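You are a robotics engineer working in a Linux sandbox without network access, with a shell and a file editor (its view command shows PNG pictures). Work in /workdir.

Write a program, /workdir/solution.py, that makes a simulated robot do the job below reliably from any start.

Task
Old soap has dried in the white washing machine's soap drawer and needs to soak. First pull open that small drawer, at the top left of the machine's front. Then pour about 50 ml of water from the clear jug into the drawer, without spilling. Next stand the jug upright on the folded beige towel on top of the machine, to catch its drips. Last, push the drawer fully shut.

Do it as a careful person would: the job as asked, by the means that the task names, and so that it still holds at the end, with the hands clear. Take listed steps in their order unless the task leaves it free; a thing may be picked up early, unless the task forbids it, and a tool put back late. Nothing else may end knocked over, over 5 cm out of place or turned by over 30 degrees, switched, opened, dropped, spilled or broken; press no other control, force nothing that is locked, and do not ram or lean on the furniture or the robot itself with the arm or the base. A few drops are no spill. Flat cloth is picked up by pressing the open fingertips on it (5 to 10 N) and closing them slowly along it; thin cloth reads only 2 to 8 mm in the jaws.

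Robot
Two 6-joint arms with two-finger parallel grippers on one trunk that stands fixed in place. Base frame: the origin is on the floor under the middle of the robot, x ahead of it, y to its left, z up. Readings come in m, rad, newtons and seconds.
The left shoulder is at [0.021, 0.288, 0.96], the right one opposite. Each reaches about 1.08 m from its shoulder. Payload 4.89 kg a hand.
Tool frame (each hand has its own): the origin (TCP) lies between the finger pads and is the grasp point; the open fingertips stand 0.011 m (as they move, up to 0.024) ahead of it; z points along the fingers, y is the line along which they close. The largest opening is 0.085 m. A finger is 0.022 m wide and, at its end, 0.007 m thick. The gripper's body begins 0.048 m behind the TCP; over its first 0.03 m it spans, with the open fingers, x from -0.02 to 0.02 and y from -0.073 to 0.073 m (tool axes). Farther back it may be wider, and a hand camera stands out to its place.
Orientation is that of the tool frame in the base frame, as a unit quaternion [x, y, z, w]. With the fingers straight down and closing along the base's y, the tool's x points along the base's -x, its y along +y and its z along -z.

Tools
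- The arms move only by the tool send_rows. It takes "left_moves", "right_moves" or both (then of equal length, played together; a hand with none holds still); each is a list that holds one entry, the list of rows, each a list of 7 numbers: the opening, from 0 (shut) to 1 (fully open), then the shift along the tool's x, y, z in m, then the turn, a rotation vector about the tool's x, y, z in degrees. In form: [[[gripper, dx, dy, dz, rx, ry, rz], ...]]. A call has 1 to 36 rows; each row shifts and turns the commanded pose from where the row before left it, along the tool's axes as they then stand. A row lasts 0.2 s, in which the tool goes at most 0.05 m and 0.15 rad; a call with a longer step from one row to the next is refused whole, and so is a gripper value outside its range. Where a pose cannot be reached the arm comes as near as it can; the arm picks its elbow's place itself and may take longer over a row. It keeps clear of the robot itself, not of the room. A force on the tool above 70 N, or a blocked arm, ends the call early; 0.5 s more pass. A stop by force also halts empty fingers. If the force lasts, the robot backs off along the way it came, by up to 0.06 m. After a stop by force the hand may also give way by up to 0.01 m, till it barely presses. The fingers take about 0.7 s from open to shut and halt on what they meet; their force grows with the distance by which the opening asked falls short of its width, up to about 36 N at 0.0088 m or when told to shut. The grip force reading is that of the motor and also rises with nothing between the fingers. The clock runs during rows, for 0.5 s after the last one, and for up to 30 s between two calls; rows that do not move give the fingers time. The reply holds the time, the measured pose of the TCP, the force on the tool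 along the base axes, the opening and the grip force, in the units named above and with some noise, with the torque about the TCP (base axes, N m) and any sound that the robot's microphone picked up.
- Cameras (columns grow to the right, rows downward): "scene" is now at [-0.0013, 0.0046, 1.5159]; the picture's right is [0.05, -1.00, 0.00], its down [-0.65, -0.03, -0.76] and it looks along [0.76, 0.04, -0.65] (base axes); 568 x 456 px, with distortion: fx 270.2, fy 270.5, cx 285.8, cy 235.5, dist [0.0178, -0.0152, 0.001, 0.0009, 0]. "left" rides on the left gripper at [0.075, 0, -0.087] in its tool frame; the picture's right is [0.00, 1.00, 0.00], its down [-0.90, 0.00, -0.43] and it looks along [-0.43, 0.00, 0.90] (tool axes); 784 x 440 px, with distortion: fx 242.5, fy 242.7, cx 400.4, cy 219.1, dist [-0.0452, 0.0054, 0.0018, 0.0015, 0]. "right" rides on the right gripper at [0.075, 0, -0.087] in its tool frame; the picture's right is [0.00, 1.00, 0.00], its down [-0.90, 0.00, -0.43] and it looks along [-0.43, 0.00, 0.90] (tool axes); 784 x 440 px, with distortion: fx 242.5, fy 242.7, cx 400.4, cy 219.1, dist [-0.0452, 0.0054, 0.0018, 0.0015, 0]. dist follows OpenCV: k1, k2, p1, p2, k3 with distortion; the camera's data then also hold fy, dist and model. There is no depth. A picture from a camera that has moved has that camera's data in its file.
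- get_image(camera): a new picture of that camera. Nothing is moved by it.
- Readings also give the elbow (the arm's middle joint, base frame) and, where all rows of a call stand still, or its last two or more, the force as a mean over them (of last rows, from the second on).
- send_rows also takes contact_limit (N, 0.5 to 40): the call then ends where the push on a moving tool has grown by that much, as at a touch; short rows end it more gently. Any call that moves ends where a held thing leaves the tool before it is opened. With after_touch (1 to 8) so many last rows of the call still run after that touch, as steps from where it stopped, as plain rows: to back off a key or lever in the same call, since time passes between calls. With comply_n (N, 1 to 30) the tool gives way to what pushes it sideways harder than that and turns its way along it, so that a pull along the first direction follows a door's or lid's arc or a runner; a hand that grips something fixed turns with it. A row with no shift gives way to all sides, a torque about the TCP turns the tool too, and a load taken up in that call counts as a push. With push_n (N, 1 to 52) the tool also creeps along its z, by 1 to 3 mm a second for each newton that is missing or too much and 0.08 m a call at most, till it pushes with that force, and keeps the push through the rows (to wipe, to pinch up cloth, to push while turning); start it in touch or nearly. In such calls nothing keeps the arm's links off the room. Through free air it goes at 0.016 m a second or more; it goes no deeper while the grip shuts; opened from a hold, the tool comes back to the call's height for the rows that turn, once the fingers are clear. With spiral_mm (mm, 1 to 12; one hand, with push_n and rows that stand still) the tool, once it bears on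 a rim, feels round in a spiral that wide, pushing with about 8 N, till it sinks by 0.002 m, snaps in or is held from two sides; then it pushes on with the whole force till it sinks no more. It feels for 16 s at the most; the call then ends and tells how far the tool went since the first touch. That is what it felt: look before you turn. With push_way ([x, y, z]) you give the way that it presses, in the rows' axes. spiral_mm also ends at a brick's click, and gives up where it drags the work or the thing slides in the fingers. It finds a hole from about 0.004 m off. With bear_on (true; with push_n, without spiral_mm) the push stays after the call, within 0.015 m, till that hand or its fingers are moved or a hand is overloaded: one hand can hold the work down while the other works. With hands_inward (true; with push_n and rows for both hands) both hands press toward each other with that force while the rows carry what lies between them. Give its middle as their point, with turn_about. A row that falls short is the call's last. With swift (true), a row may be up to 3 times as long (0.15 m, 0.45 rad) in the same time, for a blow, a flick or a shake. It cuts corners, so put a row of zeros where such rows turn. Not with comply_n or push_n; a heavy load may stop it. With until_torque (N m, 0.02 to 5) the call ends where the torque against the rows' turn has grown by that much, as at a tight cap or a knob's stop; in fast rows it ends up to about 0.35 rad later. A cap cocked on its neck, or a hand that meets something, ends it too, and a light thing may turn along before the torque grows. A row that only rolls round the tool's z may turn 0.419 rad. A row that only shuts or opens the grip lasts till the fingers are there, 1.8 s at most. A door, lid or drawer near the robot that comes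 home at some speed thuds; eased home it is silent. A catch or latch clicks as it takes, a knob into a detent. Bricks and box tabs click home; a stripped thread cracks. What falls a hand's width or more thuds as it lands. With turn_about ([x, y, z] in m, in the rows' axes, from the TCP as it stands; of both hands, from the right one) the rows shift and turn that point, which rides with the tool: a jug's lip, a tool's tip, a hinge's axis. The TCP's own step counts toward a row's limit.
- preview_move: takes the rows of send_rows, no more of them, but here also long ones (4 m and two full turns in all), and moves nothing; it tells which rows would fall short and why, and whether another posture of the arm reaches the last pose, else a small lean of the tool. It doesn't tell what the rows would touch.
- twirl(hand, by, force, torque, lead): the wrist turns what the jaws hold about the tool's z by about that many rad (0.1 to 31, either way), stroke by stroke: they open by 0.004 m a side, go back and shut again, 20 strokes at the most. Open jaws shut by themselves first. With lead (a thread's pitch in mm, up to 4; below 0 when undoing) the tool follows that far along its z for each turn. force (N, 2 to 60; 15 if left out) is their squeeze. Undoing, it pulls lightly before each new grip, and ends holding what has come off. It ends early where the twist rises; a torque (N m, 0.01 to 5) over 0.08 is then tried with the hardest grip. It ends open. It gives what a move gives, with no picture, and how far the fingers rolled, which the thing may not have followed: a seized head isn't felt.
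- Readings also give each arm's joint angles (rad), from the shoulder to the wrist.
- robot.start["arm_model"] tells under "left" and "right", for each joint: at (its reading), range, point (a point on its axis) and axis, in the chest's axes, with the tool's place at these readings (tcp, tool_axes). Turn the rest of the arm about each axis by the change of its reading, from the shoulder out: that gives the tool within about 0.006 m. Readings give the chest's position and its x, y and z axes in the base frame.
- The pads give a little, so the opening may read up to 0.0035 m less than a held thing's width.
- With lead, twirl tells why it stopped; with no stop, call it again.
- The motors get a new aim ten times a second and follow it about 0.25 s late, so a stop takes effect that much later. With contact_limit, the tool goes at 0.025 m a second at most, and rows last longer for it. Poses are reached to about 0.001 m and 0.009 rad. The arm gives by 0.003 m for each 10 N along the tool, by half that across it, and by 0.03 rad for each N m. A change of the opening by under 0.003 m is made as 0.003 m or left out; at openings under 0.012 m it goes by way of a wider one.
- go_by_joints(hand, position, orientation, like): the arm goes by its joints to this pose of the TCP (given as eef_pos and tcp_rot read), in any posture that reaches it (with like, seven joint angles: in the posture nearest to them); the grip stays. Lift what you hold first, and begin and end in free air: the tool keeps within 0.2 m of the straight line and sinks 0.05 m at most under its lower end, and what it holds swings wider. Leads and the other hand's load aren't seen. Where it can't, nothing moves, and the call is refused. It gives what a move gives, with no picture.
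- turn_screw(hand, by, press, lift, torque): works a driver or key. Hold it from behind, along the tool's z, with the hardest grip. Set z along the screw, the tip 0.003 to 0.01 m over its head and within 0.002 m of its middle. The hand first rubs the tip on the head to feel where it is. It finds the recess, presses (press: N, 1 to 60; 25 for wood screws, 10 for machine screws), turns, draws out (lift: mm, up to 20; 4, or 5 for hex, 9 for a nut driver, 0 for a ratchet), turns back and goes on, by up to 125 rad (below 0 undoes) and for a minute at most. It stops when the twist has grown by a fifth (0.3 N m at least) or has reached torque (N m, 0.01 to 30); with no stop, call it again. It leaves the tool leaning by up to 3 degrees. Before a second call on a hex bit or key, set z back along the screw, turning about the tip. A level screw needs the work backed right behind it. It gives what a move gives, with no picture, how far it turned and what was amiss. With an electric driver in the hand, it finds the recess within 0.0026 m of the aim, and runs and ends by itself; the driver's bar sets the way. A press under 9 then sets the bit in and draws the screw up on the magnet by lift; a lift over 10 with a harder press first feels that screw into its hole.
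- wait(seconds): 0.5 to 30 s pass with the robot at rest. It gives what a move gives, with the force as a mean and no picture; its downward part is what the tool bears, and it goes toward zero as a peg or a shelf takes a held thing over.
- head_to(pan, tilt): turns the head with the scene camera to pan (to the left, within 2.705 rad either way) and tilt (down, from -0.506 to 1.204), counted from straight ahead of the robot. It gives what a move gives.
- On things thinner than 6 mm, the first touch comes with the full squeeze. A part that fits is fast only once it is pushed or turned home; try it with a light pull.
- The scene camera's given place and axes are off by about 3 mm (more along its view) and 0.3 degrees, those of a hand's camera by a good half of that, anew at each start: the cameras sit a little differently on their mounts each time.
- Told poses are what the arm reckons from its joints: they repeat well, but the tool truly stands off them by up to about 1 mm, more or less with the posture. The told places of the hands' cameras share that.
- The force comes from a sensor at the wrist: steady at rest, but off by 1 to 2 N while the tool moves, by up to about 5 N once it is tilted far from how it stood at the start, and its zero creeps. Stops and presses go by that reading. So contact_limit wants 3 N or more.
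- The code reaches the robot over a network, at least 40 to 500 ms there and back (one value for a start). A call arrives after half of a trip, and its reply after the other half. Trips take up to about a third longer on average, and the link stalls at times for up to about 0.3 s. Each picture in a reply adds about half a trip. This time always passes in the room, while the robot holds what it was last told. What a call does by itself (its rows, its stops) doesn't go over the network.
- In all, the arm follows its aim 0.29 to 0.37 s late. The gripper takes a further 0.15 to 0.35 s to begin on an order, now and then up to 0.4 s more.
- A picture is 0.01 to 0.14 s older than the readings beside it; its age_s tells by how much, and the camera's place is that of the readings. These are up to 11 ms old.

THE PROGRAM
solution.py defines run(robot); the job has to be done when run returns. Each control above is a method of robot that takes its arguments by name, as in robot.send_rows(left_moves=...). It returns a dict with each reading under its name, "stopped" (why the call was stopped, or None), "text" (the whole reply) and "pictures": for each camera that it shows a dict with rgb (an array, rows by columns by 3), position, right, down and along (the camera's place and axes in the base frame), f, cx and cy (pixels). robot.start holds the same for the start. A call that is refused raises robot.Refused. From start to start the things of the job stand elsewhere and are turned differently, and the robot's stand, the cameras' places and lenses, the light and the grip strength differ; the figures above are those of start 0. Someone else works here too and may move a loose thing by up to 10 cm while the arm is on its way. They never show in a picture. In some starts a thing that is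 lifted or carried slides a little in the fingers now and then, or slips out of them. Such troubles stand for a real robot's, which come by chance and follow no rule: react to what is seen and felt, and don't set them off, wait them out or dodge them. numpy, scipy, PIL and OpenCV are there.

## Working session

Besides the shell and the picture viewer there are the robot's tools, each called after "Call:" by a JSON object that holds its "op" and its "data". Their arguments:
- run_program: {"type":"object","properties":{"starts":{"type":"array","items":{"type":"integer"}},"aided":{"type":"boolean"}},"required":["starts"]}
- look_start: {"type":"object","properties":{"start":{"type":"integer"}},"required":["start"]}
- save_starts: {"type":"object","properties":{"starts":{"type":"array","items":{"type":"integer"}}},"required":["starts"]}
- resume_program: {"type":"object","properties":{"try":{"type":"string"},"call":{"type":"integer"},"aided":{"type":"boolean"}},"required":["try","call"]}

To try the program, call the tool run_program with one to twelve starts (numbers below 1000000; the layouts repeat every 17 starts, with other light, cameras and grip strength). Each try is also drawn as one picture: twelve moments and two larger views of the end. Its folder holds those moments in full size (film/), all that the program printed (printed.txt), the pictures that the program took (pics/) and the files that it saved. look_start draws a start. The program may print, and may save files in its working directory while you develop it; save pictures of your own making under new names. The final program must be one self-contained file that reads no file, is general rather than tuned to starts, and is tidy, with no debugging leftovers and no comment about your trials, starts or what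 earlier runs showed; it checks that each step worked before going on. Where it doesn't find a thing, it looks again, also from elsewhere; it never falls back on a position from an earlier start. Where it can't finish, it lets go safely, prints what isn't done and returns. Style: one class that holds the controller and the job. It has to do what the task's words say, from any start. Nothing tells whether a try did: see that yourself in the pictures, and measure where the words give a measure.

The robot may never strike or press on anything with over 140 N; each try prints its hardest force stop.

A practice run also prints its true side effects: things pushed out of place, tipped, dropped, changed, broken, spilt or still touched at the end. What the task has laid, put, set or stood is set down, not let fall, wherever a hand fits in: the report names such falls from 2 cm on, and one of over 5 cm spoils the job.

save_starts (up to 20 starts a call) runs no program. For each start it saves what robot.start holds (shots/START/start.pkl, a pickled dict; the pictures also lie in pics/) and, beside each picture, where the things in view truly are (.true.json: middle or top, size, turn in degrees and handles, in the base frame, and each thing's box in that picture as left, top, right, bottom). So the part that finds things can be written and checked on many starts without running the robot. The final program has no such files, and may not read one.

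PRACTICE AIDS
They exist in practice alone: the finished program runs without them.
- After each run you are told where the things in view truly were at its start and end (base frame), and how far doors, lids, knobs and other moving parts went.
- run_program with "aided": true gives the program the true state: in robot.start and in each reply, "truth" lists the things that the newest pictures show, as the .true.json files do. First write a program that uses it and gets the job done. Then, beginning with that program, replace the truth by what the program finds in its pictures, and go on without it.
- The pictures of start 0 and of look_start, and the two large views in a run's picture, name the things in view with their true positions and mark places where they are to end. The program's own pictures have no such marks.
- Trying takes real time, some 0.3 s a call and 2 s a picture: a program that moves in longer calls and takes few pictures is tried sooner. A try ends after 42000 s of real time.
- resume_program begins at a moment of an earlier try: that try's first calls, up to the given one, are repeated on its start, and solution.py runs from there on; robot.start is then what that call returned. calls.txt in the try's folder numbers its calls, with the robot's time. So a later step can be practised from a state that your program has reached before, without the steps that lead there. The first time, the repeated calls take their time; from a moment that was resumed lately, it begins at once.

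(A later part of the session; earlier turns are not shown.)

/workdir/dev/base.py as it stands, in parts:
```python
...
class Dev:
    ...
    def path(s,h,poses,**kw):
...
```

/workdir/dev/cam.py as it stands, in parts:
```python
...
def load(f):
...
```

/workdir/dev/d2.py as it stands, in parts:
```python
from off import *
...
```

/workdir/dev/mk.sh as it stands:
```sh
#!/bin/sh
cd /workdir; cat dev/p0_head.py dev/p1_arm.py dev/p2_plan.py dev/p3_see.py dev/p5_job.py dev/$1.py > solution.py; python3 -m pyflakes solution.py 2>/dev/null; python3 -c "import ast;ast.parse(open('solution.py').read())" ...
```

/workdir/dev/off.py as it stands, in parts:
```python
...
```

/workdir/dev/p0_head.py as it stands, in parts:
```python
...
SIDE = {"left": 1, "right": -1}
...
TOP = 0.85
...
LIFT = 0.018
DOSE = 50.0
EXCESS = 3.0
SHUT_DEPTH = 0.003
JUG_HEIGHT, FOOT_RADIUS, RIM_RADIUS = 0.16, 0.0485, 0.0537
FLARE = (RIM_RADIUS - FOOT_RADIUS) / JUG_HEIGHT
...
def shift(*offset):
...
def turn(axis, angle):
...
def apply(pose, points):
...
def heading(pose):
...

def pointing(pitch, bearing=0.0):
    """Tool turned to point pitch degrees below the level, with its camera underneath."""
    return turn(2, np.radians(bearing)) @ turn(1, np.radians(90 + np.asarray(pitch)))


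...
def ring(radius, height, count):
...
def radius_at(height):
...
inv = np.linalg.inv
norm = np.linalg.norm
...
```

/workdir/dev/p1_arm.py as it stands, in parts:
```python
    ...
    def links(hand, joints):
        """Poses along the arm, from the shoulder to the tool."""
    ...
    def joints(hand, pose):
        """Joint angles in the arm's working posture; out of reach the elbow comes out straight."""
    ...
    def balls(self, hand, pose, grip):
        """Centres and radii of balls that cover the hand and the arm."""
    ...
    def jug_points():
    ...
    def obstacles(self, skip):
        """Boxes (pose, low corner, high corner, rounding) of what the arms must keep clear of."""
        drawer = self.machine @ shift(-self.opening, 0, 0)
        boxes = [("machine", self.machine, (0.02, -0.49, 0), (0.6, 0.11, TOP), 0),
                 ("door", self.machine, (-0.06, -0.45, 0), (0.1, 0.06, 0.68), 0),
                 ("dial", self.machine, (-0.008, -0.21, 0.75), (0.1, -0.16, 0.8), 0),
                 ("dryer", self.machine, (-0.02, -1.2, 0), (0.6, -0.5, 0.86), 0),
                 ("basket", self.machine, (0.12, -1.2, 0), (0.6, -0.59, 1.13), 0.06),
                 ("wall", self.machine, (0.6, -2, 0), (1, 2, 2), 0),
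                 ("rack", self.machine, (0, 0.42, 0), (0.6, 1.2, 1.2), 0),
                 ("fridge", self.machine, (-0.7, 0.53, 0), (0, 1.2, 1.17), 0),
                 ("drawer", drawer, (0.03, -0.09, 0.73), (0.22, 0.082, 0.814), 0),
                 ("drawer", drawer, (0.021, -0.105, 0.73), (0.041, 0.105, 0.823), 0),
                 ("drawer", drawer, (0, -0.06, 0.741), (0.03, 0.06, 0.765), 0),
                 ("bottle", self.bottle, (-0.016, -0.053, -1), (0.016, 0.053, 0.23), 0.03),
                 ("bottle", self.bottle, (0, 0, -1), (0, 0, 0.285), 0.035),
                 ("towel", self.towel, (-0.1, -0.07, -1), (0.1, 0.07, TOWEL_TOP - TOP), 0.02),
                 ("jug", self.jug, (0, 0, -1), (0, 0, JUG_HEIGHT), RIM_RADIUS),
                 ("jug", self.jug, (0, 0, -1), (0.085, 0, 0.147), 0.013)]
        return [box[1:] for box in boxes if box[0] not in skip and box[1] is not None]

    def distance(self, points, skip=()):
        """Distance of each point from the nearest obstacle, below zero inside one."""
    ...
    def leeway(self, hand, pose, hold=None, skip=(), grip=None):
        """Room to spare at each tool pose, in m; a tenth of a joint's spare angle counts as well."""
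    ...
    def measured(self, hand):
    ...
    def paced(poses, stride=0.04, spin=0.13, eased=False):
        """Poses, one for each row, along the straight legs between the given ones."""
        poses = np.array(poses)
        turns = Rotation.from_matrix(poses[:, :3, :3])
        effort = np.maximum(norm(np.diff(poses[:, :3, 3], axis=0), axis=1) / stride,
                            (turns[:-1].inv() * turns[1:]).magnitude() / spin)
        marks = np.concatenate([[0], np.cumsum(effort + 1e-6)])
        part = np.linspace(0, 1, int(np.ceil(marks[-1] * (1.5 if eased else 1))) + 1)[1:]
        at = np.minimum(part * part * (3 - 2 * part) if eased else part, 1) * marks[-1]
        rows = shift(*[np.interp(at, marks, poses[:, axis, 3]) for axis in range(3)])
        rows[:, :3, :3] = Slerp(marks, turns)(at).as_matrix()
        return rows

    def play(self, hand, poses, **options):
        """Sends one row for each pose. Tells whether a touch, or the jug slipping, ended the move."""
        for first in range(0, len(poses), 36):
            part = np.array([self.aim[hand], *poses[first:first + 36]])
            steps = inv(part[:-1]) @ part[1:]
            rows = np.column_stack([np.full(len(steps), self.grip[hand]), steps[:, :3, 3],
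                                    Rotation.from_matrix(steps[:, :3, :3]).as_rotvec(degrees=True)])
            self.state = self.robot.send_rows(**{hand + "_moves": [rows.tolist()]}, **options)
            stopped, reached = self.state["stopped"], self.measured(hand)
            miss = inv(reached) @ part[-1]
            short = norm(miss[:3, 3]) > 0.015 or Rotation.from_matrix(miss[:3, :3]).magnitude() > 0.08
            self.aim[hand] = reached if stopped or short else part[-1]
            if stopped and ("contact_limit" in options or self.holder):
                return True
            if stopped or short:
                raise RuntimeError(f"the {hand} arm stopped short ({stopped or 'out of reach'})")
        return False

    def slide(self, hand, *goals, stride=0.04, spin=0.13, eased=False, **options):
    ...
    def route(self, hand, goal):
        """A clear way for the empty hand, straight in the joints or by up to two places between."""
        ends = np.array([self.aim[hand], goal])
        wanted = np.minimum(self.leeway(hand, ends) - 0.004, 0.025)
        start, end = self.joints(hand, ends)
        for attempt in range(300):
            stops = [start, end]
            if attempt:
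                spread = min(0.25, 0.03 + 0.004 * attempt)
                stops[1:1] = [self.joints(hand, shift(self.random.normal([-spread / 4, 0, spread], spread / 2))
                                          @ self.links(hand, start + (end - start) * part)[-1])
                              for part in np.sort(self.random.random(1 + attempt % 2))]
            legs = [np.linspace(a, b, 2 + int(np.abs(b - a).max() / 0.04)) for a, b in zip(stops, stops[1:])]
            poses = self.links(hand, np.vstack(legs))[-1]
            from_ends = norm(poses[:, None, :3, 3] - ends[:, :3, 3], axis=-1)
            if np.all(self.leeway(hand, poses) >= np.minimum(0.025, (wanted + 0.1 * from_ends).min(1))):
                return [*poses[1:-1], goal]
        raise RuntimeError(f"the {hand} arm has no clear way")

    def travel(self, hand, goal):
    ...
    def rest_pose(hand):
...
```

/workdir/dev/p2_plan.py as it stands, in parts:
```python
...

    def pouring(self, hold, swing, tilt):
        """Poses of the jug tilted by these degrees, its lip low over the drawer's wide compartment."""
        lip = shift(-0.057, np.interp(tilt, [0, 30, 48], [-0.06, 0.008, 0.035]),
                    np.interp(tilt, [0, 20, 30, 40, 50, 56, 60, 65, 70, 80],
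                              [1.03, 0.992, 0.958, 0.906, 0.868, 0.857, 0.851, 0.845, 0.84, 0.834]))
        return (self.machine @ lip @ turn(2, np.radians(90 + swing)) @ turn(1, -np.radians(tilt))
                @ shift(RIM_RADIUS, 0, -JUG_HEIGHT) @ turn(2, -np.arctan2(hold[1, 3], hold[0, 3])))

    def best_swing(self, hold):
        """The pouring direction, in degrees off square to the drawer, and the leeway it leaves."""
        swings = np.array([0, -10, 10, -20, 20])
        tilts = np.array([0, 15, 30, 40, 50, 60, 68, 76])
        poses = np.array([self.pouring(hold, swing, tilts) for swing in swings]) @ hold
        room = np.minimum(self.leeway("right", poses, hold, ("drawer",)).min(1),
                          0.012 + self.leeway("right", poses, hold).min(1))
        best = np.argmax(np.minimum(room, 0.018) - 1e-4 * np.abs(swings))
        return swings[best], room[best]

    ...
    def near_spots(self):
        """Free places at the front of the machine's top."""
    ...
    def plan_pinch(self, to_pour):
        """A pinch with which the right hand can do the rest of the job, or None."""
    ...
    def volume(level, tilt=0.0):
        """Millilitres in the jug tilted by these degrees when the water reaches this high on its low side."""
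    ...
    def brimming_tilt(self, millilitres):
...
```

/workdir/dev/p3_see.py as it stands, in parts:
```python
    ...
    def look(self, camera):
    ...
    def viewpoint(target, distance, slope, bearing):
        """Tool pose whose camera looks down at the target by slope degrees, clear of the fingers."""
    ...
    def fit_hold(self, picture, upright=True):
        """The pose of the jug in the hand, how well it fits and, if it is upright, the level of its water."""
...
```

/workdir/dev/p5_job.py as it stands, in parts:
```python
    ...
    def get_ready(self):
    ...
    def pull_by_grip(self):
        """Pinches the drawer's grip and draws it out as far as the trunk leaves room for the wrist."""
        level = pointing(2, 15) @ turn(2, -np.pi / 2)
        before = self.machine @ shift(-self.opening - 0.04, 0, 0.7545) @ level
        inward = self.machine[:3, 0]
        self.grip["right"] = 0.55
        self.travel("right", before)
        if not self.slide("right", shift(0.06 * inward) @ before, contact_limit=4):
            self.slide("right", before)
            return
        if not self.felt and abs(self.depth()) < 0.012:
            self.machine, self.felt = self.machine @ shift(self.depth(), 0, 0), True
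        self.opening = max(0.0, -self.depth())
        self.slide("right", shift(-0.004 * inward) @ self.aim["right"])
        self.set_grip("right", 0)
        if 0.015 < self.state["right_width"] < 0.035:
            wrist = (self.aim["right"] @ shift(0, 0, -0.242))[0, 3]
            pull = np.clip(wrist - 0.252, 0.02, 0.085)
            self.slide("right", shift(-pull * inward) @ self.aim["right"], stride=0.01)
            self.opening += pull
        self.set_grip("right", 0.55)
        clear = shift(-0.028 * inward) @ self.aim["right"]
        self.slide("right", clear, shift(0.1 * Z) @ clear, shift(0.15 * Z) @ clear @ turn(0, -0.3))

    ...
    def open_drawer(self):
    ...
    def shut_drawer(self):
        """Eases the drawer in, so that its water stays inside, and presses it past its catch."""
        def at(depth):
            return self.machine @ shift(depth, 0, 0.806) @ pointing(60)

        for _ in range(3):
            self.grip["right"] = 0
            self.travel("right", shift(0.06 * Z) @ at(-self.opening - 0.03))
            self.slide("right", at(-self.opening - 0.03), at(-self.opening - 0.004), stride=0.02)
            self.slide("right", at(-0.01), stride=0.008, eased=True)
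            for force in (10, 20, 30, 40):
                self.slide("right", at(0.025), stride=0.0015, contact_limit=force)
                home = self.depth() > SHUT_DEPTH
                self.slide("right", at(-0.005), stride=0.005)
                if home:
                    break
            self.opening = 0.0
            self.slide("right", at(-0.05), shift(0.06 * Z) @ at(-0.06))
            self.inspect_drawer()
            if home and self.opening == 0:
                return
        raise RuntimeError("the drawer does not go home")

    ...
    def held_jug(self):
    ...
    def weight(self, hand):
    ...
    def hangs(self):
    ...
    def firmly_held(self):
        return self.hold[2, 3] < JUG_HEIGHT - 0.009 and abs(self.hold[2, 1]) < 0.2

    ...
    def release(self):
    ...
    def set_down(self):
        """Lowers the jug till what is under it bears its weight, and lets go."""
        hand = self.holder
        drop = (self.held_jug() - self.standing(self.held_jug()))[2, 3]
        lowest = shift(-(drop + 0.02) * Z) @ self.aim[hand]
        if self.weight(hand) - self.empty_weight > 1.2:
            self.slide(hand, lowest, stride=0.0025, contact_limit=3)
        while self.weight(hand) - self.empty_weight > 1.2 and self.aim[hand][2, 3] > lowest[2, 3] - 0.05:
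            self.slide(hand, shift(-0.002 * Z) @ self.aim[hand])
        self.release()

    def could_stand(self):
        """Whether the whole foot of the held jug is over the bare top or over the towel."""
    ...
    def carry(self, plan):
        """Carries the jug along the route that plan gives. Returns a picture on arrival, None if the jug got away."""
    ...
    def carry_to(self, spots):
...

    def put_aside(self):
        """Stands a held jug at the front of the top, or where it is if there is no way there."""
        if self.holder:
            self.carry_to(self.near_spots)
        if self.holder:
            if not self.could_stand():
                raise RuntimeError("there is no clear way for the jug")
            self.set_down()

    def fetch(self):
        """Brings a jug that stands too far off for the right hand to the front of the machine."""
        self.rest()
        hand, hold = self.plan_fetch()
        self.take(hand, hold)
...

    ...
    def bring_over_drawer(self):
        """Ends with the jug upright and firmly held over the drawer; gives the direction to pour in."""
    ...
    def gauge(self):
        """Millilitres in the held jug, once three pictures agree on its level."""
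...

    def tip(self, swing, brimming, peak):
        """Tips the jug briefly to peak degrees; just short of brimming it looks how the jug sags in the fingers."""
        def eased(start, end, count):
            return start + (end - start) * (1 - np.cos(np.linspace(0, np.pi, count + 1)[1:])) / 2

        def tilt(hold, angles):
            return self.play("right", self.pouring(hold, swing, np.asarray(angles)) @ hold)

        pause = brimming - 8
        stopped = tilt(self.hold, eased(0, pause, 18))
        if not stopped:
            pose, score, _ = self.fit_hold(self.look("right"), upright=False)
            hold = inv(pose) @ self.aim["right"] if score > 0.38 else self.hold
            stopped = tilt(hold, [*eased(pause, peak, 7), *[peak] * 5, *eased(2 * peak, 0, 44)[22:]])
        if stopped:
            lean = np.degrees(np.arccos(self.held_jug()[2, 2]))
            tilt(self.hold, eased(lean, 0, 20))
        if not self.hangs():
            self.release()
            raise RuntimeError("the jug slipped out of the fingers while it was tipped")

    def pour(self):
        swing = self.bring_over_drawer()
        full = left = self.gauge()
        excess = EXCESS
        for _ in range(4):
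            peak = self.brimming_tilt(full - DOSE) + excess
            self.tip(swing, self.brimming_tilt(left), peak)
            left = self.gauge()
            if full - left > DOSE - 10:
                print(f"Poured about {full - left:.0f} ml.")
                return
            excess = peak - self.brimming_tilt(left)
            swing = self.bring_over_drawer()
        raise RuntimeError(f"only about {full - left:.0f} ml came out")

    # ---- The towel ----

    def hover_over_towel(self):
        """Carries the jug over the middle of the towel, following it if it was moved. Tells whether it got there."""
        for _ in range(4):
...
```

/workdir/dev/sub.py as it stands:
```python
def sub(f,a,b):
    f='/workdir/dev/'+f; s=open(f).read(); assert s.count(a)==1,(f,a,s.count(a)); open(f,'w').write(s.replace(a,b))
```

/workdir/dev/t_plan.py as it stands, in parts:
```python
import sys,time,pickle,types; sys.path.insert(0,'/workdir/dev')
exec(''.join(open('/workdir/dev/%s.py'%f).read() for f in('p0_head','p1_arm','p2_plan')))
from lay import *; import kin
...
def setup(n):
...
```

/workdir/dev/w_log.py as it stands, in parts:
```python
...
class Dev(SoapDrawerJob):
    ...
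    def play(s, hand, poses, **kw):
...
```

```bash
cd /workdir/dev && OMP_NUM_THREADS=1 python3 d2.py; cat fake.py lay.py | head -80; python3 - <<'E'
import sys; sys.path.insert(0,'/workdir/dev')
from t_plan import *
for n in range(17):
    J=setup(n); print(n,J.machine[:2,3],'%.1f'%np.degrees(heading(J.machine)),(inv(J.machine)@J.jug)[:2,3],(inv(J.machine)@J.towel)[:2,3])
E
```

```text
[0.841 0.291 1.682 2.306 1.858 0.685] 0.108 wrist 0.345 other 0.284 dist 0.157 0 [-0.118 -0.003  1.02 ]
[0.843 0.39  1.665 2.497 1.877 0.482] 0.106 wrist 0.358 other 0.291 dist 0.115 4 [-0.078 -0.03   0.999]
[0.844 0.488 1.649 2.689 1.896 0.278] 0.082 wrist 0.368 other 0.289 dist 0.082 4 [-0.043 -0.005  0.979]
[0.846 0.587 1.633 2.88  1.915 0.075] 0.060 wrist 0.375 other 0.287 dist 0.060 4 [-0.015  0.016  0.958]
[ 0.848  0.686  1.617  3.072  1.934 -0.128] 0.048 wrist 0.378 other 0.287 dist 0.048 4 [0.007 0.032 0.938]
[ 0.85   0.785  1.601  3.263  1.953 -0.332] 0.038 wrist 0.377 other 0.286 dist 0.038 0 [-0.008  0.082  0.891]
[ 0.852  0.883  1.585  3.455  1.972 -0.535] 0.012 wrist 0.373 other 0.284 dist 0.012 0 [0.    0.082 0.863]
[ 0.853  0.982  1.568  3.646  1.991 -0.738] 0.004 wrist 0.365 other 0.281 dist 0.004 0 [0.004 0.077 0.835]
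[ 0.855  1.081  1.552  3.838  2.01  -0.942] -0.009 wrist 0.354 other 0.285 dist -0.009 4 [0.025 0.048 0.853]
[ 0.857  1.18   1.536  4.029  2.029 -1.145] -0.004 wrist 0.339 other 0.299 dist -0.004 4 [0.012 0.038 0.83 ]
[ 0.859  1.278  1.52   4.22   2.048 -1.349] 0.004 wrist 0.320 other 0.321 dist 0.004 0 [-0.016  0.029  0.752]
[ 0.861  1.377  1.504  4.412  2.067 -1.552] 0.023 wrist 0.299 other 0.322 dist 0.023 2 [-0.08  -0.011  0.716]
[0.67  0.134 0.85 ] [0.97  0.089 0.85 ]
import sys,pickle,os,time; sys.path.insert(0,'/workdir/dev')
import lay
os.chdir('/tmp'); os.makedirs('fk',exist_ok=True); os.chdir('fk')
exec(open('/workdir/solution.py').read())
class Fake:
    Refused=ValueError
    def __init__(s,n):
        s.start=pickle.load(open('/workdir/shots/%d/start.pkl'%n,'rb')); s.T=lay.layout(n); s.start['truth']=list(s.T.values()); s.st=dict(s.start); s.st['stopped']=None; s.st['text']=''; s.t=0
    def send_rows(s,left_moves=None,right_moves=None,contact_limit=None):
        h='left' if left_moves else 'right'; P=shift(s.st[h+'_eef_pos']); P[:3,:3]=Rotation.from_quat(s.st[h+'_tcp_rot']).as_matrix(); s.st=dict(s.st,stopped=None)
        D=s.D; 
        for r in (left_moves or right_moves)[0]:
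            assert norm(r[1:4])<=0.05 and norm(np.radians(r[4:]))<=0.15
            S=shift(r[1:4]); S[:3,:3]=Rotation.from_rotvec(r[4:],degrees=True).as_matrix(); P=P@S; s.st['time']+=0.2
            q=D.joints(h,P); assert (q>JOINT_LOW-0.15).all() and (q<JOINT_HIGH).all(),q
            if D.machine is not None and contact_limit:
                L=(inv(D.machine)@P)[:3,3]
                if (L[2]<0.81 and L[0]>-0.001) or (D.holder and (P@inv(D.hold))[2,3]<(0.9 if D.distance(P@inv(D.hold)[:,3:].T[:,:].T if 0 else (P@inv(D.hold))[None,:3,3],('jug','machine'))[0]<0.01 else 0.85)): s.st['stopped']='as asked'; break
        s.st[h+'_eef_pos']=P[:3,3]; s.st[h+'_tcp_rot']=Rotation.from_matrix(P[:3,:3]).as_quat(); s.st[h+'_width']=0.024; s.st['time']+=0.5
        return s.st
    def wait(s,seconds):
        w=[0,0,-6 if s.D.holder and not s.st['stopped'] else 0]; return dict(s.st,**{'left_mean force':w,'right_mean force':w})
    def get_image(s,camera):
        D=s.D; s.T['washing machine soap drawer']['now']=D.opening
        if D.jug is not None: s.T['water jug'].update(centre=apply(D.jug,[[0.024,0,0.08]])[0],yaw=np.degrees(heading(D.jug))+180)
        return dict(pictures=s.start['pictures'],truth=list(s.T.values()))
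import io,contextlib,traceback
for n in map(int,sys.argv[1:]):
    f=Fake(n); f.D=Dev(f); o=io.StringIO(); t0=time.time()
    try:
        with contextlib.redirect_stdout(o): f.D.run()
        print(n,'ok t%.0f cpu %.1f'%(f.st['time'],time.time()-t0))
    except Exception: print(n,o.getvalue()[-700:],traceback.format_exc()[-900:])
import json,glob,pickle,numpy as np
def layout(n):
    T={}
    for f in glob.glob('/workdir/shots/%d/pics/*.true.json'%n):
        for t in json.load(open(f))['things']: T[t['name']]=t
    return T
def mframe(T):
    dr=T['washing machine soap drawer']; H=np.array(dr['handles'][0]); c=np.array(dr['centre'])
    ax=np.array(dr['axis']); ax/=np.linalg.norm(ax); H=H-ax*dr['now']
    return np.array([H[0],H[1],np.arctan2(-ax[1],-ax[0])])
if __name__=='__main__':
  for n in range(17):
    T=layout(n); m=mframe(T); c,s=np.cos(m[2]),np.sin(m[2])
    def L(p): d=np.array(p[:2])-m[:2]; return np.array([c*d[0]+s*d[1],-s*d[0]+c*d[1]]).round(3)
    o='%2d M %.3f %.3f %5.1f z%.3f'%(n,m[0],m[1],np.degrees(m[2]),T['washing machine soap drawer']['handles'][0][2])
    j=T['water jug']; a=np.radians(j['yaw']); C=np.array(j['centre'][:2])+0.024*np.array([np.cos(a),np.sin(a)])
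    o+=' jug %s %s h%4.0f %s'%(C.round(3),L(C),(j['yaw']+360)%360-180,j['size'])
    for k in T:
        if k not in('water jug','washing machine soap drawer'): o+=' | %s %s %s y%4.0f'%(k[:6],T[k]['centre'],L(T[k]['centre']),T[k].get('yaw',0)-np.degrees(m[2]))
    print(o)
    st=pickle.load(open('/workdir/shots/%d/start.pkl'%n,'rb'))
    print('      ',st['left_eef_pos'],st['right_eef_pos'],st['head pan, tilt'])
0 [0.583 0.076] -4.6 [ 0.163 -0.055] [ 0.192 -0.312]
1 [0.58  0.143] 6.9 [ 0.213 -0.053] [ 0.177 -0.25 ]
2 [0.642 0.012] -6.9 [ 0.16  -0.155] [ 0.201 -0.401]
3 [0.606 0.097] 0.0 [0.151 0.013] [ 0.174 -0.326]
4 [0.62  0.033] -4.6 [0.162 0.006] [ 0.158 -0.323]
5 [0.627 0.177] 1.7 [ 0.136 -0.077] [ 0.163 -0.421]
6 [0.609 0.159] 0.0 [ 0.257 -0.018] [ 0.204 -0.3  ]
7 [0.563 0.154] 5.8 [ 0.104 -0.033] [ 0.157 -0.384]
8 [0.667 0.122] -5.7 [ 0.158 -0.02 ] [ 0.159 -0.325]
9 [0.642 0.09 ] -4.6 [0.228 0.004] [ 0.208 -0.249]
10 [0.618 0.119] 2.3 [ 0.259 -0.099] [ 0.146 -0.362]
11 [0.63  0.045] -4.6 [0.225 0.05 ] [ 0.145 -0.334]
12 [0.732 0.127] 5.8 [ 0.232 -0.027] [ 0.143 -0.324]
13 [0.61 0.09] -0.6 [0.15  0.048] [ 0.208 -0.253]
14 [0.62  0.155] 2.9 [ 0.096 -0.023] [ 0.173 -0.247]
15 [0.568 0.18 ] 2.9 [ 0.18  -0.152] [ 0.164 -0.358]
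16 [0.621 0.153] 4.6 [ 0.211 -0.004] [ 0.165 -0.311]
```

```bash
cd /workdir/dev && cat > /tmp/ed1.py <<'E'
import sys; sys.path.insert(0,'/workdir/dev')
from sub import sub
sub('p0_head.py','''SHUT_DEPTH = 0.003
''','''SHUT_DEPTH = 0.002
TRAY_SIDE, TRAY_RIM = 0.082, 0.814
LIP = [-0.057, 0.06]
NARROW_GAP, WIDE_GAP = 0.007, 0.028
''')
sub('p0_head.py','''def pointing(pitch''','''def smooth(part):
    part = np.clip(part, 0, 1)
    return part * part * (3 - 2 * part)


def pointing(pitch''')
sub('p1_arm.py','''        at = np.minimum(part * part * (3 - 2 * part) if eased else part, 1) * marks[-1]''','''        at = np.minimum(smooth(part) if eased else part, 1) * marks[-1]''')
sub('p1_arm.py','''(0.22, 0.082, 0.814), 0)''','''(0.22, TRAY_SIDE, TRAY_RIM), 0)''')
sub('p1_arm.py','''            stopped, reached = self.state["stopped"], self.measured(hand)
            miss = inv(reached) @ part[-1]
            short = norm(miss[:3, 3]) > 0.015 or Rotation.from_matrix(miss[:3, :3]).magnitude() > 0.08
            self.aim[hand] = reached if stopped or short else part[-1]
            if stopped and ("contact_limit" in options or self.holder):
                return True
            if stopped or short:
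                raise RuntimeError(f"the {hand} arm stopped short ({stopped or 'out of reach'})")
''','''            stopped, miss = self.state["stopped"], inv(part[-1]) @ self.measured(hand)
            twist = Rotation.from_matrix(miss[:3, :3]).as_rotvec()
            short = stopped or norm(miss[:3, 3]) > 0.015 or norm(twist) > 0.08
            trust = 1.0 if short else 0.4
            self.aim[hand] = part[-1] @ shift(trust * miss[:3, 3])
            self.aim[hand][:3, :3] = part[-1, :3, :3] @ Rotation.from_rotvec(trust * twist).as_matrix()
            if short and self.holder or stopped and "contact_limit" in options:
                return True
            if short:
                raise RuntimeError(f"the {hand} arm stopped short ({stopped or 'out of reach'})")
''')
sub('p1_arm.py','''        for attempt in range(300):
            stops = [start, end]
            if attempt:
                spread = min(0.25, 0.03 + 0.004 * attempt)
                stops[1:1] = [self.joints(hand, shift(self.random.normal([-spread / 4, 0, spread], spread / 2))
                                          @ self.links(hand, start + (end - start) * part)[-1])
                              for part in np.sort(self.random.random(1 + attempt % 2))]
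''','''        for attempt in range(600):
            spread, margin = 0.03 + 0.004 * (attempt % 50), np.interp(attempt, [100, 500], [0.025, 0.01])
            stops = [start, end]
            if attempt:
                stops[1:1] = [self.joints(hand, shift(self.random.normal([-spread / 4, 0, spread], spread / 2))
                                          @ self.links(hand, start + (end - start) * part)[-1])
                              for part in np.sort(self.random.random(1 + attempt % 2))]
''')
sub('p1_arm.py','np.minimum(0.025, (wanted + 0.1 * from_ends).min(1))','np.minimum(margin, (wanted + 0.1 * from_ends).min(1))')
sub('p2_plan.py','''    def pouring(self, hold, swing, tilt):
        """Poses of the jug tilted by these degrees, its lip low over the drawer's wide compartment."""
        lip = shift(-0.057, np.interp(tilt, [0, 30, 48], [-0.06, 0.008, 0.035]),
                    np.interp(tilt, [0, 20, 30, 40, 50, 56, 60, 65, 70, 80],
                              [1.03, 0.992, 0.958, 0.906, 0.868, 0.857, 0.851, 0.845, 0.84, 0.834]))
''','''    def pouring(self, hold, swing, tilt, gap=WIDE_GAP):
        """Poses of the jug tilted by these degrees over the wide compartment, this gap above the drawer's side."""
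        slant = np.radians(np.maximum(tilt, 40)) + FLARE
        low = TRAY_RIM + (gap + (TRAY_SIDE - LIP[1]) * np.cos(slant)) / np.sin(slant)
        lip = shift(LIP[0], LIP[1] - (LIP[1] + 0.06) * 2 * smooth((44 - tilt) / 88),
                    low + (1.03 - low) * smooth((52 - tilt) / 48))
''')
sub('p2_plan.py','''        poses = np.array([self.pouring(hold, swing, tilts) for swing in swings]) @ hold
        room = np.minimum(self.leeway("right", poses, hold, ("drawer",)).min(1),
                          0.012 + self.leeway("right", poses, hold).min(1))
        best = np.argmax(np.minimum(room, 0.018) - 1e-4 * np.abs(swings))''','''        poses = np.array([self.pouring(hold, swing, tilts, NARROW_GAP) for swing in swings]) @ hold
        room = np.minimum(self.leeway("right", poses, hold, ("drawer",)).min(1),
                          3 * self.leeway("right", poses, hold).min(1))
        best = np.argmax(np.minimum(room, 0.018) - 1e-4 * np.abs(swings))''')
sub('p5_job.py','''        self.travel("right", before)
        if not self.slide("right", shift(0.06 * inward) @ before, contact_limit=4):''','''        self.travel("right", shift(0.15 * Z) @ before @ turn(0, -0.3))
        self.slide("right", shift(0.1 * Z) @ before, before)
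        if not self.slide("right", shift(0.06 * inward) @ before, contact_limit=4):''')
sub('p5_job.py','for force in (10, 20, 30, 40):','for force in (15, 25, 35, 40):')
sub('p5_job.py','JUG_HEIGHT - 0.009 and','JUG_HEIGHT - 0.012 and')
sub('p5_job.py','''        lowest = shift(-(drop + 0.02) * Z) @ self.aim[hand]
        if self.weight(hand) - self.empty_weight > 1.2:
            self.slide(hand, lowest, stride=0.0025, contact_limit=3)
        while self.weight(hand) - self.empty_weight > 1.2 and self.aim[hand][2, 3] > lowest[2, 3] - 0.05:
            self.slide(hand, shift(-0.002 * Z) @ self.aim[hand])
        self.release()''','''        load = self.weight(hand) - self.empty_weight
        if load > 2:
            self.slide(hand, shift(-(drop + 0.02) * Z) @ self.aim[hand], stride=0.0025, contact_limit=3)
            for _ in range(25):
                if self.weight(hand) - self.empty_weight < max(1.5, 0.3 * load):
                    break
                self.slide(hand, shift(-0.002 * Z) @ self.aim[hand])
        self.release()''')
E
python3 /tmp/ed1.py; cat > t_path.py <<'E'
from t_plan import *
J=setup(0); J.aim={h:J.rest_pose(h) for h in SIDE}; h=J.plan_pinch(True)
pts=np.vstack([ring(radius_at(z),z,72) for z in np.linspace(0,.16,81)])
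for gap in (WIDE_GAP,NARROW_GAP):
  t=np.arange(0,77,4.); P=J.pouring(h,0,t,gap); print((1e3*J.distance(apply(P,pts),('jug','machine')).min(1)).round())
print((1e3*(inv(J.machine)@P@h)[:,1:3,3].T).round())
for n,a,b,pk in [(19,76.6,69.6,64.0),(20,78.8,74.1,63.2),(21,81.7,76.0,62.4),(22,64.2,58.5,68.2),(23,68.7,63.5,66.6),(25,75.4,70.5,64.5),(25,70.5,67.0,65.0),(27,77.4,73,63.6),(27,73,70.6,64.1),(28,72.9,67.4,65.1),(29,83.5,77.3,61.9),(29,77.3,75.4,62.5),(31,85.6,80.4,61.0)]:
    va,vb=J.volume(a/1e3),J.volume(b/1e3); print(n,'%.0f poured %.0f brim %.1f excess over after %.2f over before %.2f'%(va,va-vb,J.brimming_tilt(va),pk-J.brimming_tilt(vb),pk-J.brimming_tilt(va)))
E
OMP_NUM_THREADS=1 python3 t_path.py; OMP_NUM_THREADS=1 python3 t_plan.py | tail -20
```

```text
[56. 57. 55. 50. 40. 29. 23. 33. 40. 43. 43. 36. 30. 28. 28. 28. 28. 28. 28. 28.]
[56. 57. 55. 47. 35. 21. 16. 25. 29. 29. 25. 17. 10.  7.  7.  7.  7.  7.  7.  7.]
[[  45.   63.   80.   96.  110.  123.  134.  143.  149.  153.  154.  152.  147.  143.  138.  133.  127.  121.  114.  108.]
 [1007. 1014. 1018. 1016. 1009.  997.  984.  969.  953.  939.  927.  915.  908.  907.  910.  913.  916.  918.  921.  922.]]
19 500 poured 50 brim 59.4 excess over after 2.44 over before 4.62
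20 516 poured 34 brim 58.7 excess over after 3.03 over before 4.53
21 537 poured 41 brim 57.7 excess over after 2.83 over before 4.68
22 411 poured 40 brim 63.2 excess over after 3.20 over before 4.97
23 443 poured 37 brim 61.8 excess over after 3.15 over before 4.76
25 491 poured 35 brim 59.8 excess over after 3.21 over before 4.74
25 456 poured 25 brim 61.3 excess over after 2.63 over before 3.71
27 506 poured 32 brim 59.1 excess over after 3.09 over before 4.47
27 474 poured 17 brim 60.5 excess over after 2.84 over before 3.59
28 473 poured 39 brim 60.5 excess over after 2.86 over before 4.56
29 550 poured 45 brim 57.1 excess over after 2.74 over before 4.80
29 505 poured 14 brim 59.2 excess over after 2.74 over before 3.34
31 565 poured 38 brim 56.3 excess over after 2.85 over before 4.65
 [ 0.     0.     0.     1.   ]]
0 d  60 lean  14 side 1 (np.int64(0), np.float64(0.023051794661327674)) 0.1 0.10168075569608313
1 d  60 lean  14 side 1 (np.int64(0), np.float64(0.023051794661327674)) 0.1 0.04925535867238049
2 d -60 lean  14 side 1 (np.int64(0), np.float64(0.023051794661327674)) 0.1 0.08359013706966567
3 d  60 lean  14 side 1 (np.int64(0), np.float64(0.023051794661327674)) 0.1 0.0578947292033854
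4 d -70 lean  14 side 1 (np.int64(0), np.float64(0.025397820406817262)) 0.1 0.07429829571324931
5 d -70 lean  14 side 1 (np.int64(0), np.float64(0.025397820406817262)) 0.1 0.06951954930712857
6 d -40 lean  24 side 1 (np.int64(-10), np.float64(0.0189312209624316)) 0.1 0.02350366622897103
7 d -70 lean  14 side 1 (np.int64(0), np.float64(0.025397820406817262)) 0.1 0.06562876911269638
8 d  40 lean  14 side 1 (np.int64(0), np.float64(0.025397820406817262)) 0.1 0.04701596025972821
9 d -70 lean  24 side 1 (np.int64(-10), np.float64(0.018931220962431515)) 0.1 0.04141627581589196
10 d -60 lean  24 side 1 (np.int64(10), np.float64(0.023051794661327674)) 0.1 0.04743503658600401
11 d -60 lean  24 side 1 (np.int64(10), np.float64(0.023051794661327674)) 0.1 0.04329798121995165
12 fetch left d-130 lean  24 side 1 0.1
   to [ 0.1  -0.06  0.85] -116.00000000000001
12 d -80 lean  14 side 1 (np.int64(0), np.float64(0.025397820406817262)) 0.2 0.04293644856186251
13 d -70 lean  14 side 1 (np.int64(0), np.float64(0.025397820406817262)) 0.1 0.042208262963877474
14 d  70 lean  24 side 1 (np.int64(10), np.float64(0.02427792937827586)) 0.1 0.043224847342159145
15 d  60 lean  14 side 1 (np.int64(0), np.float64(0.023051794661327674)) 0.1 0.059532057988837594
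16 d -70 lean  24 side 1 (np.int64(-10), np.float64(0.0189312209624315)) 0.1 0.03557868940875141
```

```bash
cd /workdir/dev && cat > /tmp/ed2.py <<'E'
import sys; sys.path.insert(0,'/workdir/dev')
from sub import sub
sub('p2_plan.py','smooth((52 - tilt) / 48)','smooth((54 - tilt) / 46)')
sub('p0_head.py','EXCESS = 3.0','EXCESS = 2.9')
s=open('/workdir/dev/p5_job.py').read()
a=s.index('    def tip(self'); b=s.index('    # ---- The towel')
s=s[:a]+'''    def tip(self, swing, brimming, peak):
        """Tips the jug briefly to peak degrees and tells whether it got there.

        Just short of brimming it looks how the jug sags in the fingers, then lowers the lip so that nothing splashes.
        """
        def eased(start, end, count):
            return start + (end - start) * (1 - np.cos(np.linspace(0, np.pi, count + 1)[1:])) / 2

        def tilt(hold, angles, gaps=WIDE_GAP, **options):
            return self.play("right", self.pouring(hold, swing, np.array(angles), np.array(gaps)) @ hold, **options)

        pause = brimming - 8
        stopped = tilt(self.hold, eased(0, pause, 22), contact_limit=10)
        if not stopped:
            pose, score, _ = self.fit_hold(self.look("right"), upright=False)
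            hold = inv(pose) @ self.aim["right"] if score > 0.38 else self.hold
            stopped = self.slide("right", self.pouring(hold, swing, pause, NARROW_GAP) @ hold,
                                 stride=0.008, spin=0.03, eased=True, contact_limit=6)
        if not stopped:
            stopped = tilt(hold, [*eased(pause, peak, 7), *[peak] * 5, *eased(2 * peak, 0, 46)[23:]],
                           np.interp(range(35), [12, 16], [NARROW_GAP, WIDE_GAP]))
        if stopped:
            lean = np.degrees(np.arccos(self.held_jug()[2, 2]))
            self.slide("right", *self.pouring(self.hold, swing, np.linspace(lean, 0, 12)) @ self.hold,
                       stride=0.015, spin=0.07, eased=True)
        if not self.hangs():
            self.release()
            raise RuntimeError("the jug slipped out of the fingers while it was tipped")
        return not stopped

    def pour(self):
        swing = self.bring_over_drawer()
        full = left = self.gauge()
        excess = EXCESS
        for _ in range(5):
            peak = self.brimming_tilt(full - DOSE) + excess
            tipped = self.tip(swing, self.brimming_tilt(left), peak)
            left = self.gauge()
            if full - left > DOSE - 10:
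                print(f"Poured about {full - left:.0f} ml.")
                return
            if tipped:
                excess = (excess + peak - self.brimming_tilt(left)) / 2
            swing = self.bring_over_drawer()
        raise RuntimeError(f"only about {full - left:.0f} ml came out")

'''+s[b:]
a=s.index('    def put_aside(self'); b=s.index('    def fetch(self')
s=s[:a]+'''    def put_aside(self):
        """Stands a held jug at the front of the top. With no clear way it stays where it can stand, or feels its way."""
        if self.holder:
            self.carry_to(self.near_spots)
        if self.holder and not self.could_stand():
            jug = self.held_jug()
            places = np.array([[*jug[:2, 3], max(jug[2, 3], TOP + LIFT)], self.near_spots()[0] + LIFT * Z])
            self.carry(lambda: shift(places) @ turn(2, heading(jug)) @ self.hold)
        if self.holder:
            self.set_down()

'''+s[b:]
open('/workdir/dev/p5_job.py','w').write(s)
E
python3 /tmp/ed2.py; OMP_NUM_THREADS=1 python3 t_path.py | head -4; ls /workdir/shots; python3 - <<'E'
import pickle
for n in range(17):
    st=pickle.load(open('/workdir/shots/%d/start.pkl'%n,'rb')); print(n,st['left_eef_pos'],st['pictures']['scene']['f'])
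E
```

```text
[56. 57. 58. 57. 52. 42. 34. 40. 48. 50. 49. 42. 34. 29. 28. 28. 28. 28. 28. 28.]
[56. 57. 58. 57. 49. 37. 27. 34. 38. 37. 33. 23. 14.  8.  7.  7.  7.  7.  7.  7.]
[[  45.   63.   80.   96.  110.  123.  134.  143.  149.  153.  154.  152.  147.  143.  138.  133.  127.  121.  114.  108.]
 [1007. 1014. 1022. 1026. 1022. 1014. 1001.  986.  970.  954.  939.  924.  913.  909.  910.  913.  916.  918.  921.  922.]]
0
1
10
11
12
13
14
15
16
2
3
4
5
6
7
8
9
0 [0.4433, 0.1665, 1.2231] 270.2
1 [0.4965, 0.2613, 1.2103] 252.2
2 [0.4522, 0.1407, 1.2245] 246.7
3 [0.5327, 0.295, 1.1558] 304.4
4 [0.5252, 0.1954, 1.1338] 245.3
5 [0.5663, 0.278, 1.1818] 242.3
6 [0.5212, 0.3074, 1.1316] 241.9
7 [0.5003, 0.2526, 1.1895] 252.1
8 [0.5189, 0.2113, 1.1666] 282.9
9 [0.5552, 0.2464, 1.1734] 287.6
10 [0.5153, 0.2219, 1.1495] 250.7
11 [0.5235, 0.2016, 1.1968] 256.0
12 [0.5068, 0.2415, 1.2245] 238.8
13 [0.5054, 0.2408, 1.2015] 289.2
14 [0.5326, 0.2869, 1.1992] 251.4
15 [0.466, 0.3116, 1.1836] 239.9
16 [0.505, 0.3164, 1.208] 267.4
```

```bash
cd /workdir/dev && cat > t_side.py <<'E'
exec(open('t_plan.py').read().replace("'p2_plan')","'p2_plan','p3_see','p5_job')").split("if __name__")[0])
for n in range(1,17):
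    J=setup(n); J.aim={h:J.rest_pose(h) for h in SIDE}; h=J.plan_pinch(True)
    if h is None: continue
    sw,_=J.best_swing(h); o=''
    for dist,sl,be in ((0.3,25,-45),(0.33,30,-40),(0.33,20,-55)):
        J.aim['left']=J.rest_pose('left'); J.aim['right']=J.pouring(h,sw,0)@h
        P=J.machine@J.viewpoint([-0.057,0.09,0.82],dist,sl,be)
        try: J.route('left',P); ok=1
        except RuntimeError: ok=0
        a=J.leeway('left',P); J.aim['left']=P; T=J.pouring(h,sw,np.arange(0,76,5.))
        c,r=J.balls('left',P,1.0); dj=(norm(apply(T,J.jug_points())[:,:,None]-c,axis=-1)-r).min()
        c2,r2=J.balls('right',T@h,0.1); dh=(norm(c2[:,:,None]-c,axis=-1)-r-r2[:,None]).min()
        o+=' | %d %.3f jug %.3f hand %.3f'%(ok,a,dj,dh)
    print(n,o)
E
OMP_NUM_THREADS=1 python3 t_side.py
```

```text
1  | 1 0.006 jug 0.063 hand 0.047 | 1 -0.013 jug 0.093 hand 0.045 | 1 0.016 jug 0.070 hand 0.098
2  | 1 0.015 jug 0.026 hand 0.047 | 1 -0.001 jug 0.051 hand 0.045 | 1 -0.001 jug 0.058 hand 0.098
3  | 1 0.009 jug 0.063 hand 0.047 | 1 -0.001 jug 0.093 hand 0.045 | 1 0.026 jug 0.070 hand 0.098
4  | 1 0.015 jug 0.041 hand 0.047 | 1 -0.001 jug 0.059 hand 0.045 | 1 0.008 jug 0.064 hand 0.098
5  | 1 0.015 jug 0.041 hand 0.047 | 1 -0.001 jug 0.059 hand 0.045 | 1 0.035 jug 0.064 hand 0.098
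6  | 1 -0.006 jug 0.029 hand 0.020 | 1 -0.019 jug 0.054 hand 0.025 | 1 0.036 jug 0.051 hand 0.067
7  | 1 -0.004 jug 0.041 hand 0.047 | 1 -0.024 jug 0.059 hand 0.045 | 1 0.007 jug 0.064 hand 0.098
8  | 1 0.015 jug 0.064 hand 0.047 | 1 -0.001 jug 0.094 hand 0.045 | 1 0.022 jug 0.072 hand 0.098
9  | 1 -0.006 jug 0.037 hand 0.020 | 1 -0.019 jug 0.059 hand 0.025 | 1 0.019 jug 0.058 hand 0.067
10  | 1 0.009 jug 0.029 hand 0.040 | 1 -0.003 jug 0.048 hand 0.034 | 1 0.026 jug 0.048 hand 0.094
11  | 1 0.014 jug 0.029 hand 0.040 | 1 -0.003 jug 0.048 hand 0.034 | 1 0.009 jug 0.048 hand 0.094
13  | 1 0.009 jug 0.041 hand 0.047 | 1 -0.001 jug 0.059 hand 0.045 | 1 0.024 jug 0.064 hand 0.098
14  | 1 0.013 jug 0.049 hand 0.040 | 1 -0.003 jug 0.084 hand 0.034 | 1 0.031 jug 0.059 hand 0.094
15  | 1 0.015 jug 0.063 hand 0.047 | 1 -0.004 jug 0.093 hand 0.045 | 1 0.032 jug 0.070 hand 0.098
16  | 1 -0.006 jug 0.037 hand 0.020 | 1 -0.019 jug 0.059 hand 0.025 | 1 0.028 jug 0.058 hand 0.067
```

```bash
cd /workdir/dev && sed '/^def run(robot)/,$d' w_log.py > w_exp.py && cat >> w_exp.py <<'E'
VAR={252.2:(-0.057,0.035,0.010,2.9,5),304.4:(-0.057,0.035,0.010,2.9,5),242.3:(-0.057,0.06,0.007,2.9,5),241.9:(-0.057,0.06,0.007,2.9,5),282.9:(-0.057,0.06,0.007,2.9,5),
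     287.6:(-0.085,0.06,0.007,2.9,5),250.7:(-0.085,0.06,0.007,2.9,5),289.2:(-0.057,0.066,0.005,2.9,5),251.4:(-0.057,0.066,0.005,2.9,5),
     239.9:(-0.057,0.06,0.007,1.7,20),267.4:(-0.057,0.06,0.007,1.7,20),256.0:(-0.057,0.06,0.007,4.2,1)}
def run(robot):
    global NARROW_GAP
    x,y,NARROW_GAP,ex,nh=VAR[round(robot.start['pictures']['scene']['f'],1)]; LIP[:]=x,y
    print('VARIANT',x,y,NARROW_GAP,ex,nh)
    d=Dev(robot); d.get_ready(); d.open_drawer(); swing=d.bring_over_drawer()
    d.travel('left',d.machine@d.viewpoint([-0.057,0.09,0.82],0.33,20,-55)); d.aim['left']=d.rest_pose('left')
    eased=lambda a,b,n:a+(b-a)*(1-np.cos(np.linspace(0,np.pi,n+1)[1:]))/2
    def tilt(hold,a,g=WIDE_GAP,**o): return d.play('right',d.pouring(hold,swing,np.array(a),np.array(g))@hold,**o)
    v=d.gauge(); d.look('left')
    for k in range(2):
        pause=d.brimming_tilt(v)-8; peak=d.brimming_tilt(v-50)+ex
        if tilt(d.hold,eased(0,pause,22),contact_limit=10): break
        pose,score,_=d.fit_hold(d.look('right'),upright=False); hold=inv(pose)@d.aim['right'] if score>0.38 else d.hold
        d.slide('right',d.pouring(hold,swing,pause,NARROW_GAP)@hold,stride=0.008,spin=0.03,eased=True,contact_limit=6)
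        if k==0:
            d.look('left')
            tilt(hold,[*eased(pause,peak,7),*[peak]*nh,*eased(2*peak,0,46)[23:]],np.interp(range(30+nh),[7+nh,11+nh],[NARROW_GAP,WIDE_GAP]))
        else:
            peak-=0.5; tilt(hold,eased(pause,peak,7),NARROW_GAP); d.look('left')
            for i in range(2):
                peak+=1; tilt(hold,[peak] if nh<10 else np.linspace(peak-1,peak,6),NARROW_GAP); d.look('left')
            tilt(hold,eased(2*peak,0,46)[23:],np.interp(range(23),[0,4],[NARROW_GAP,WIDE_GAP]))
        w=d.gauge(); print('POURED %.0f peak %.1f'%(v-w,peak)); v=w; d.look('left')
    print('.'*1500)
E
./mk.sh w_exp
```

```text
 1197  6709 61989 solution.py
```

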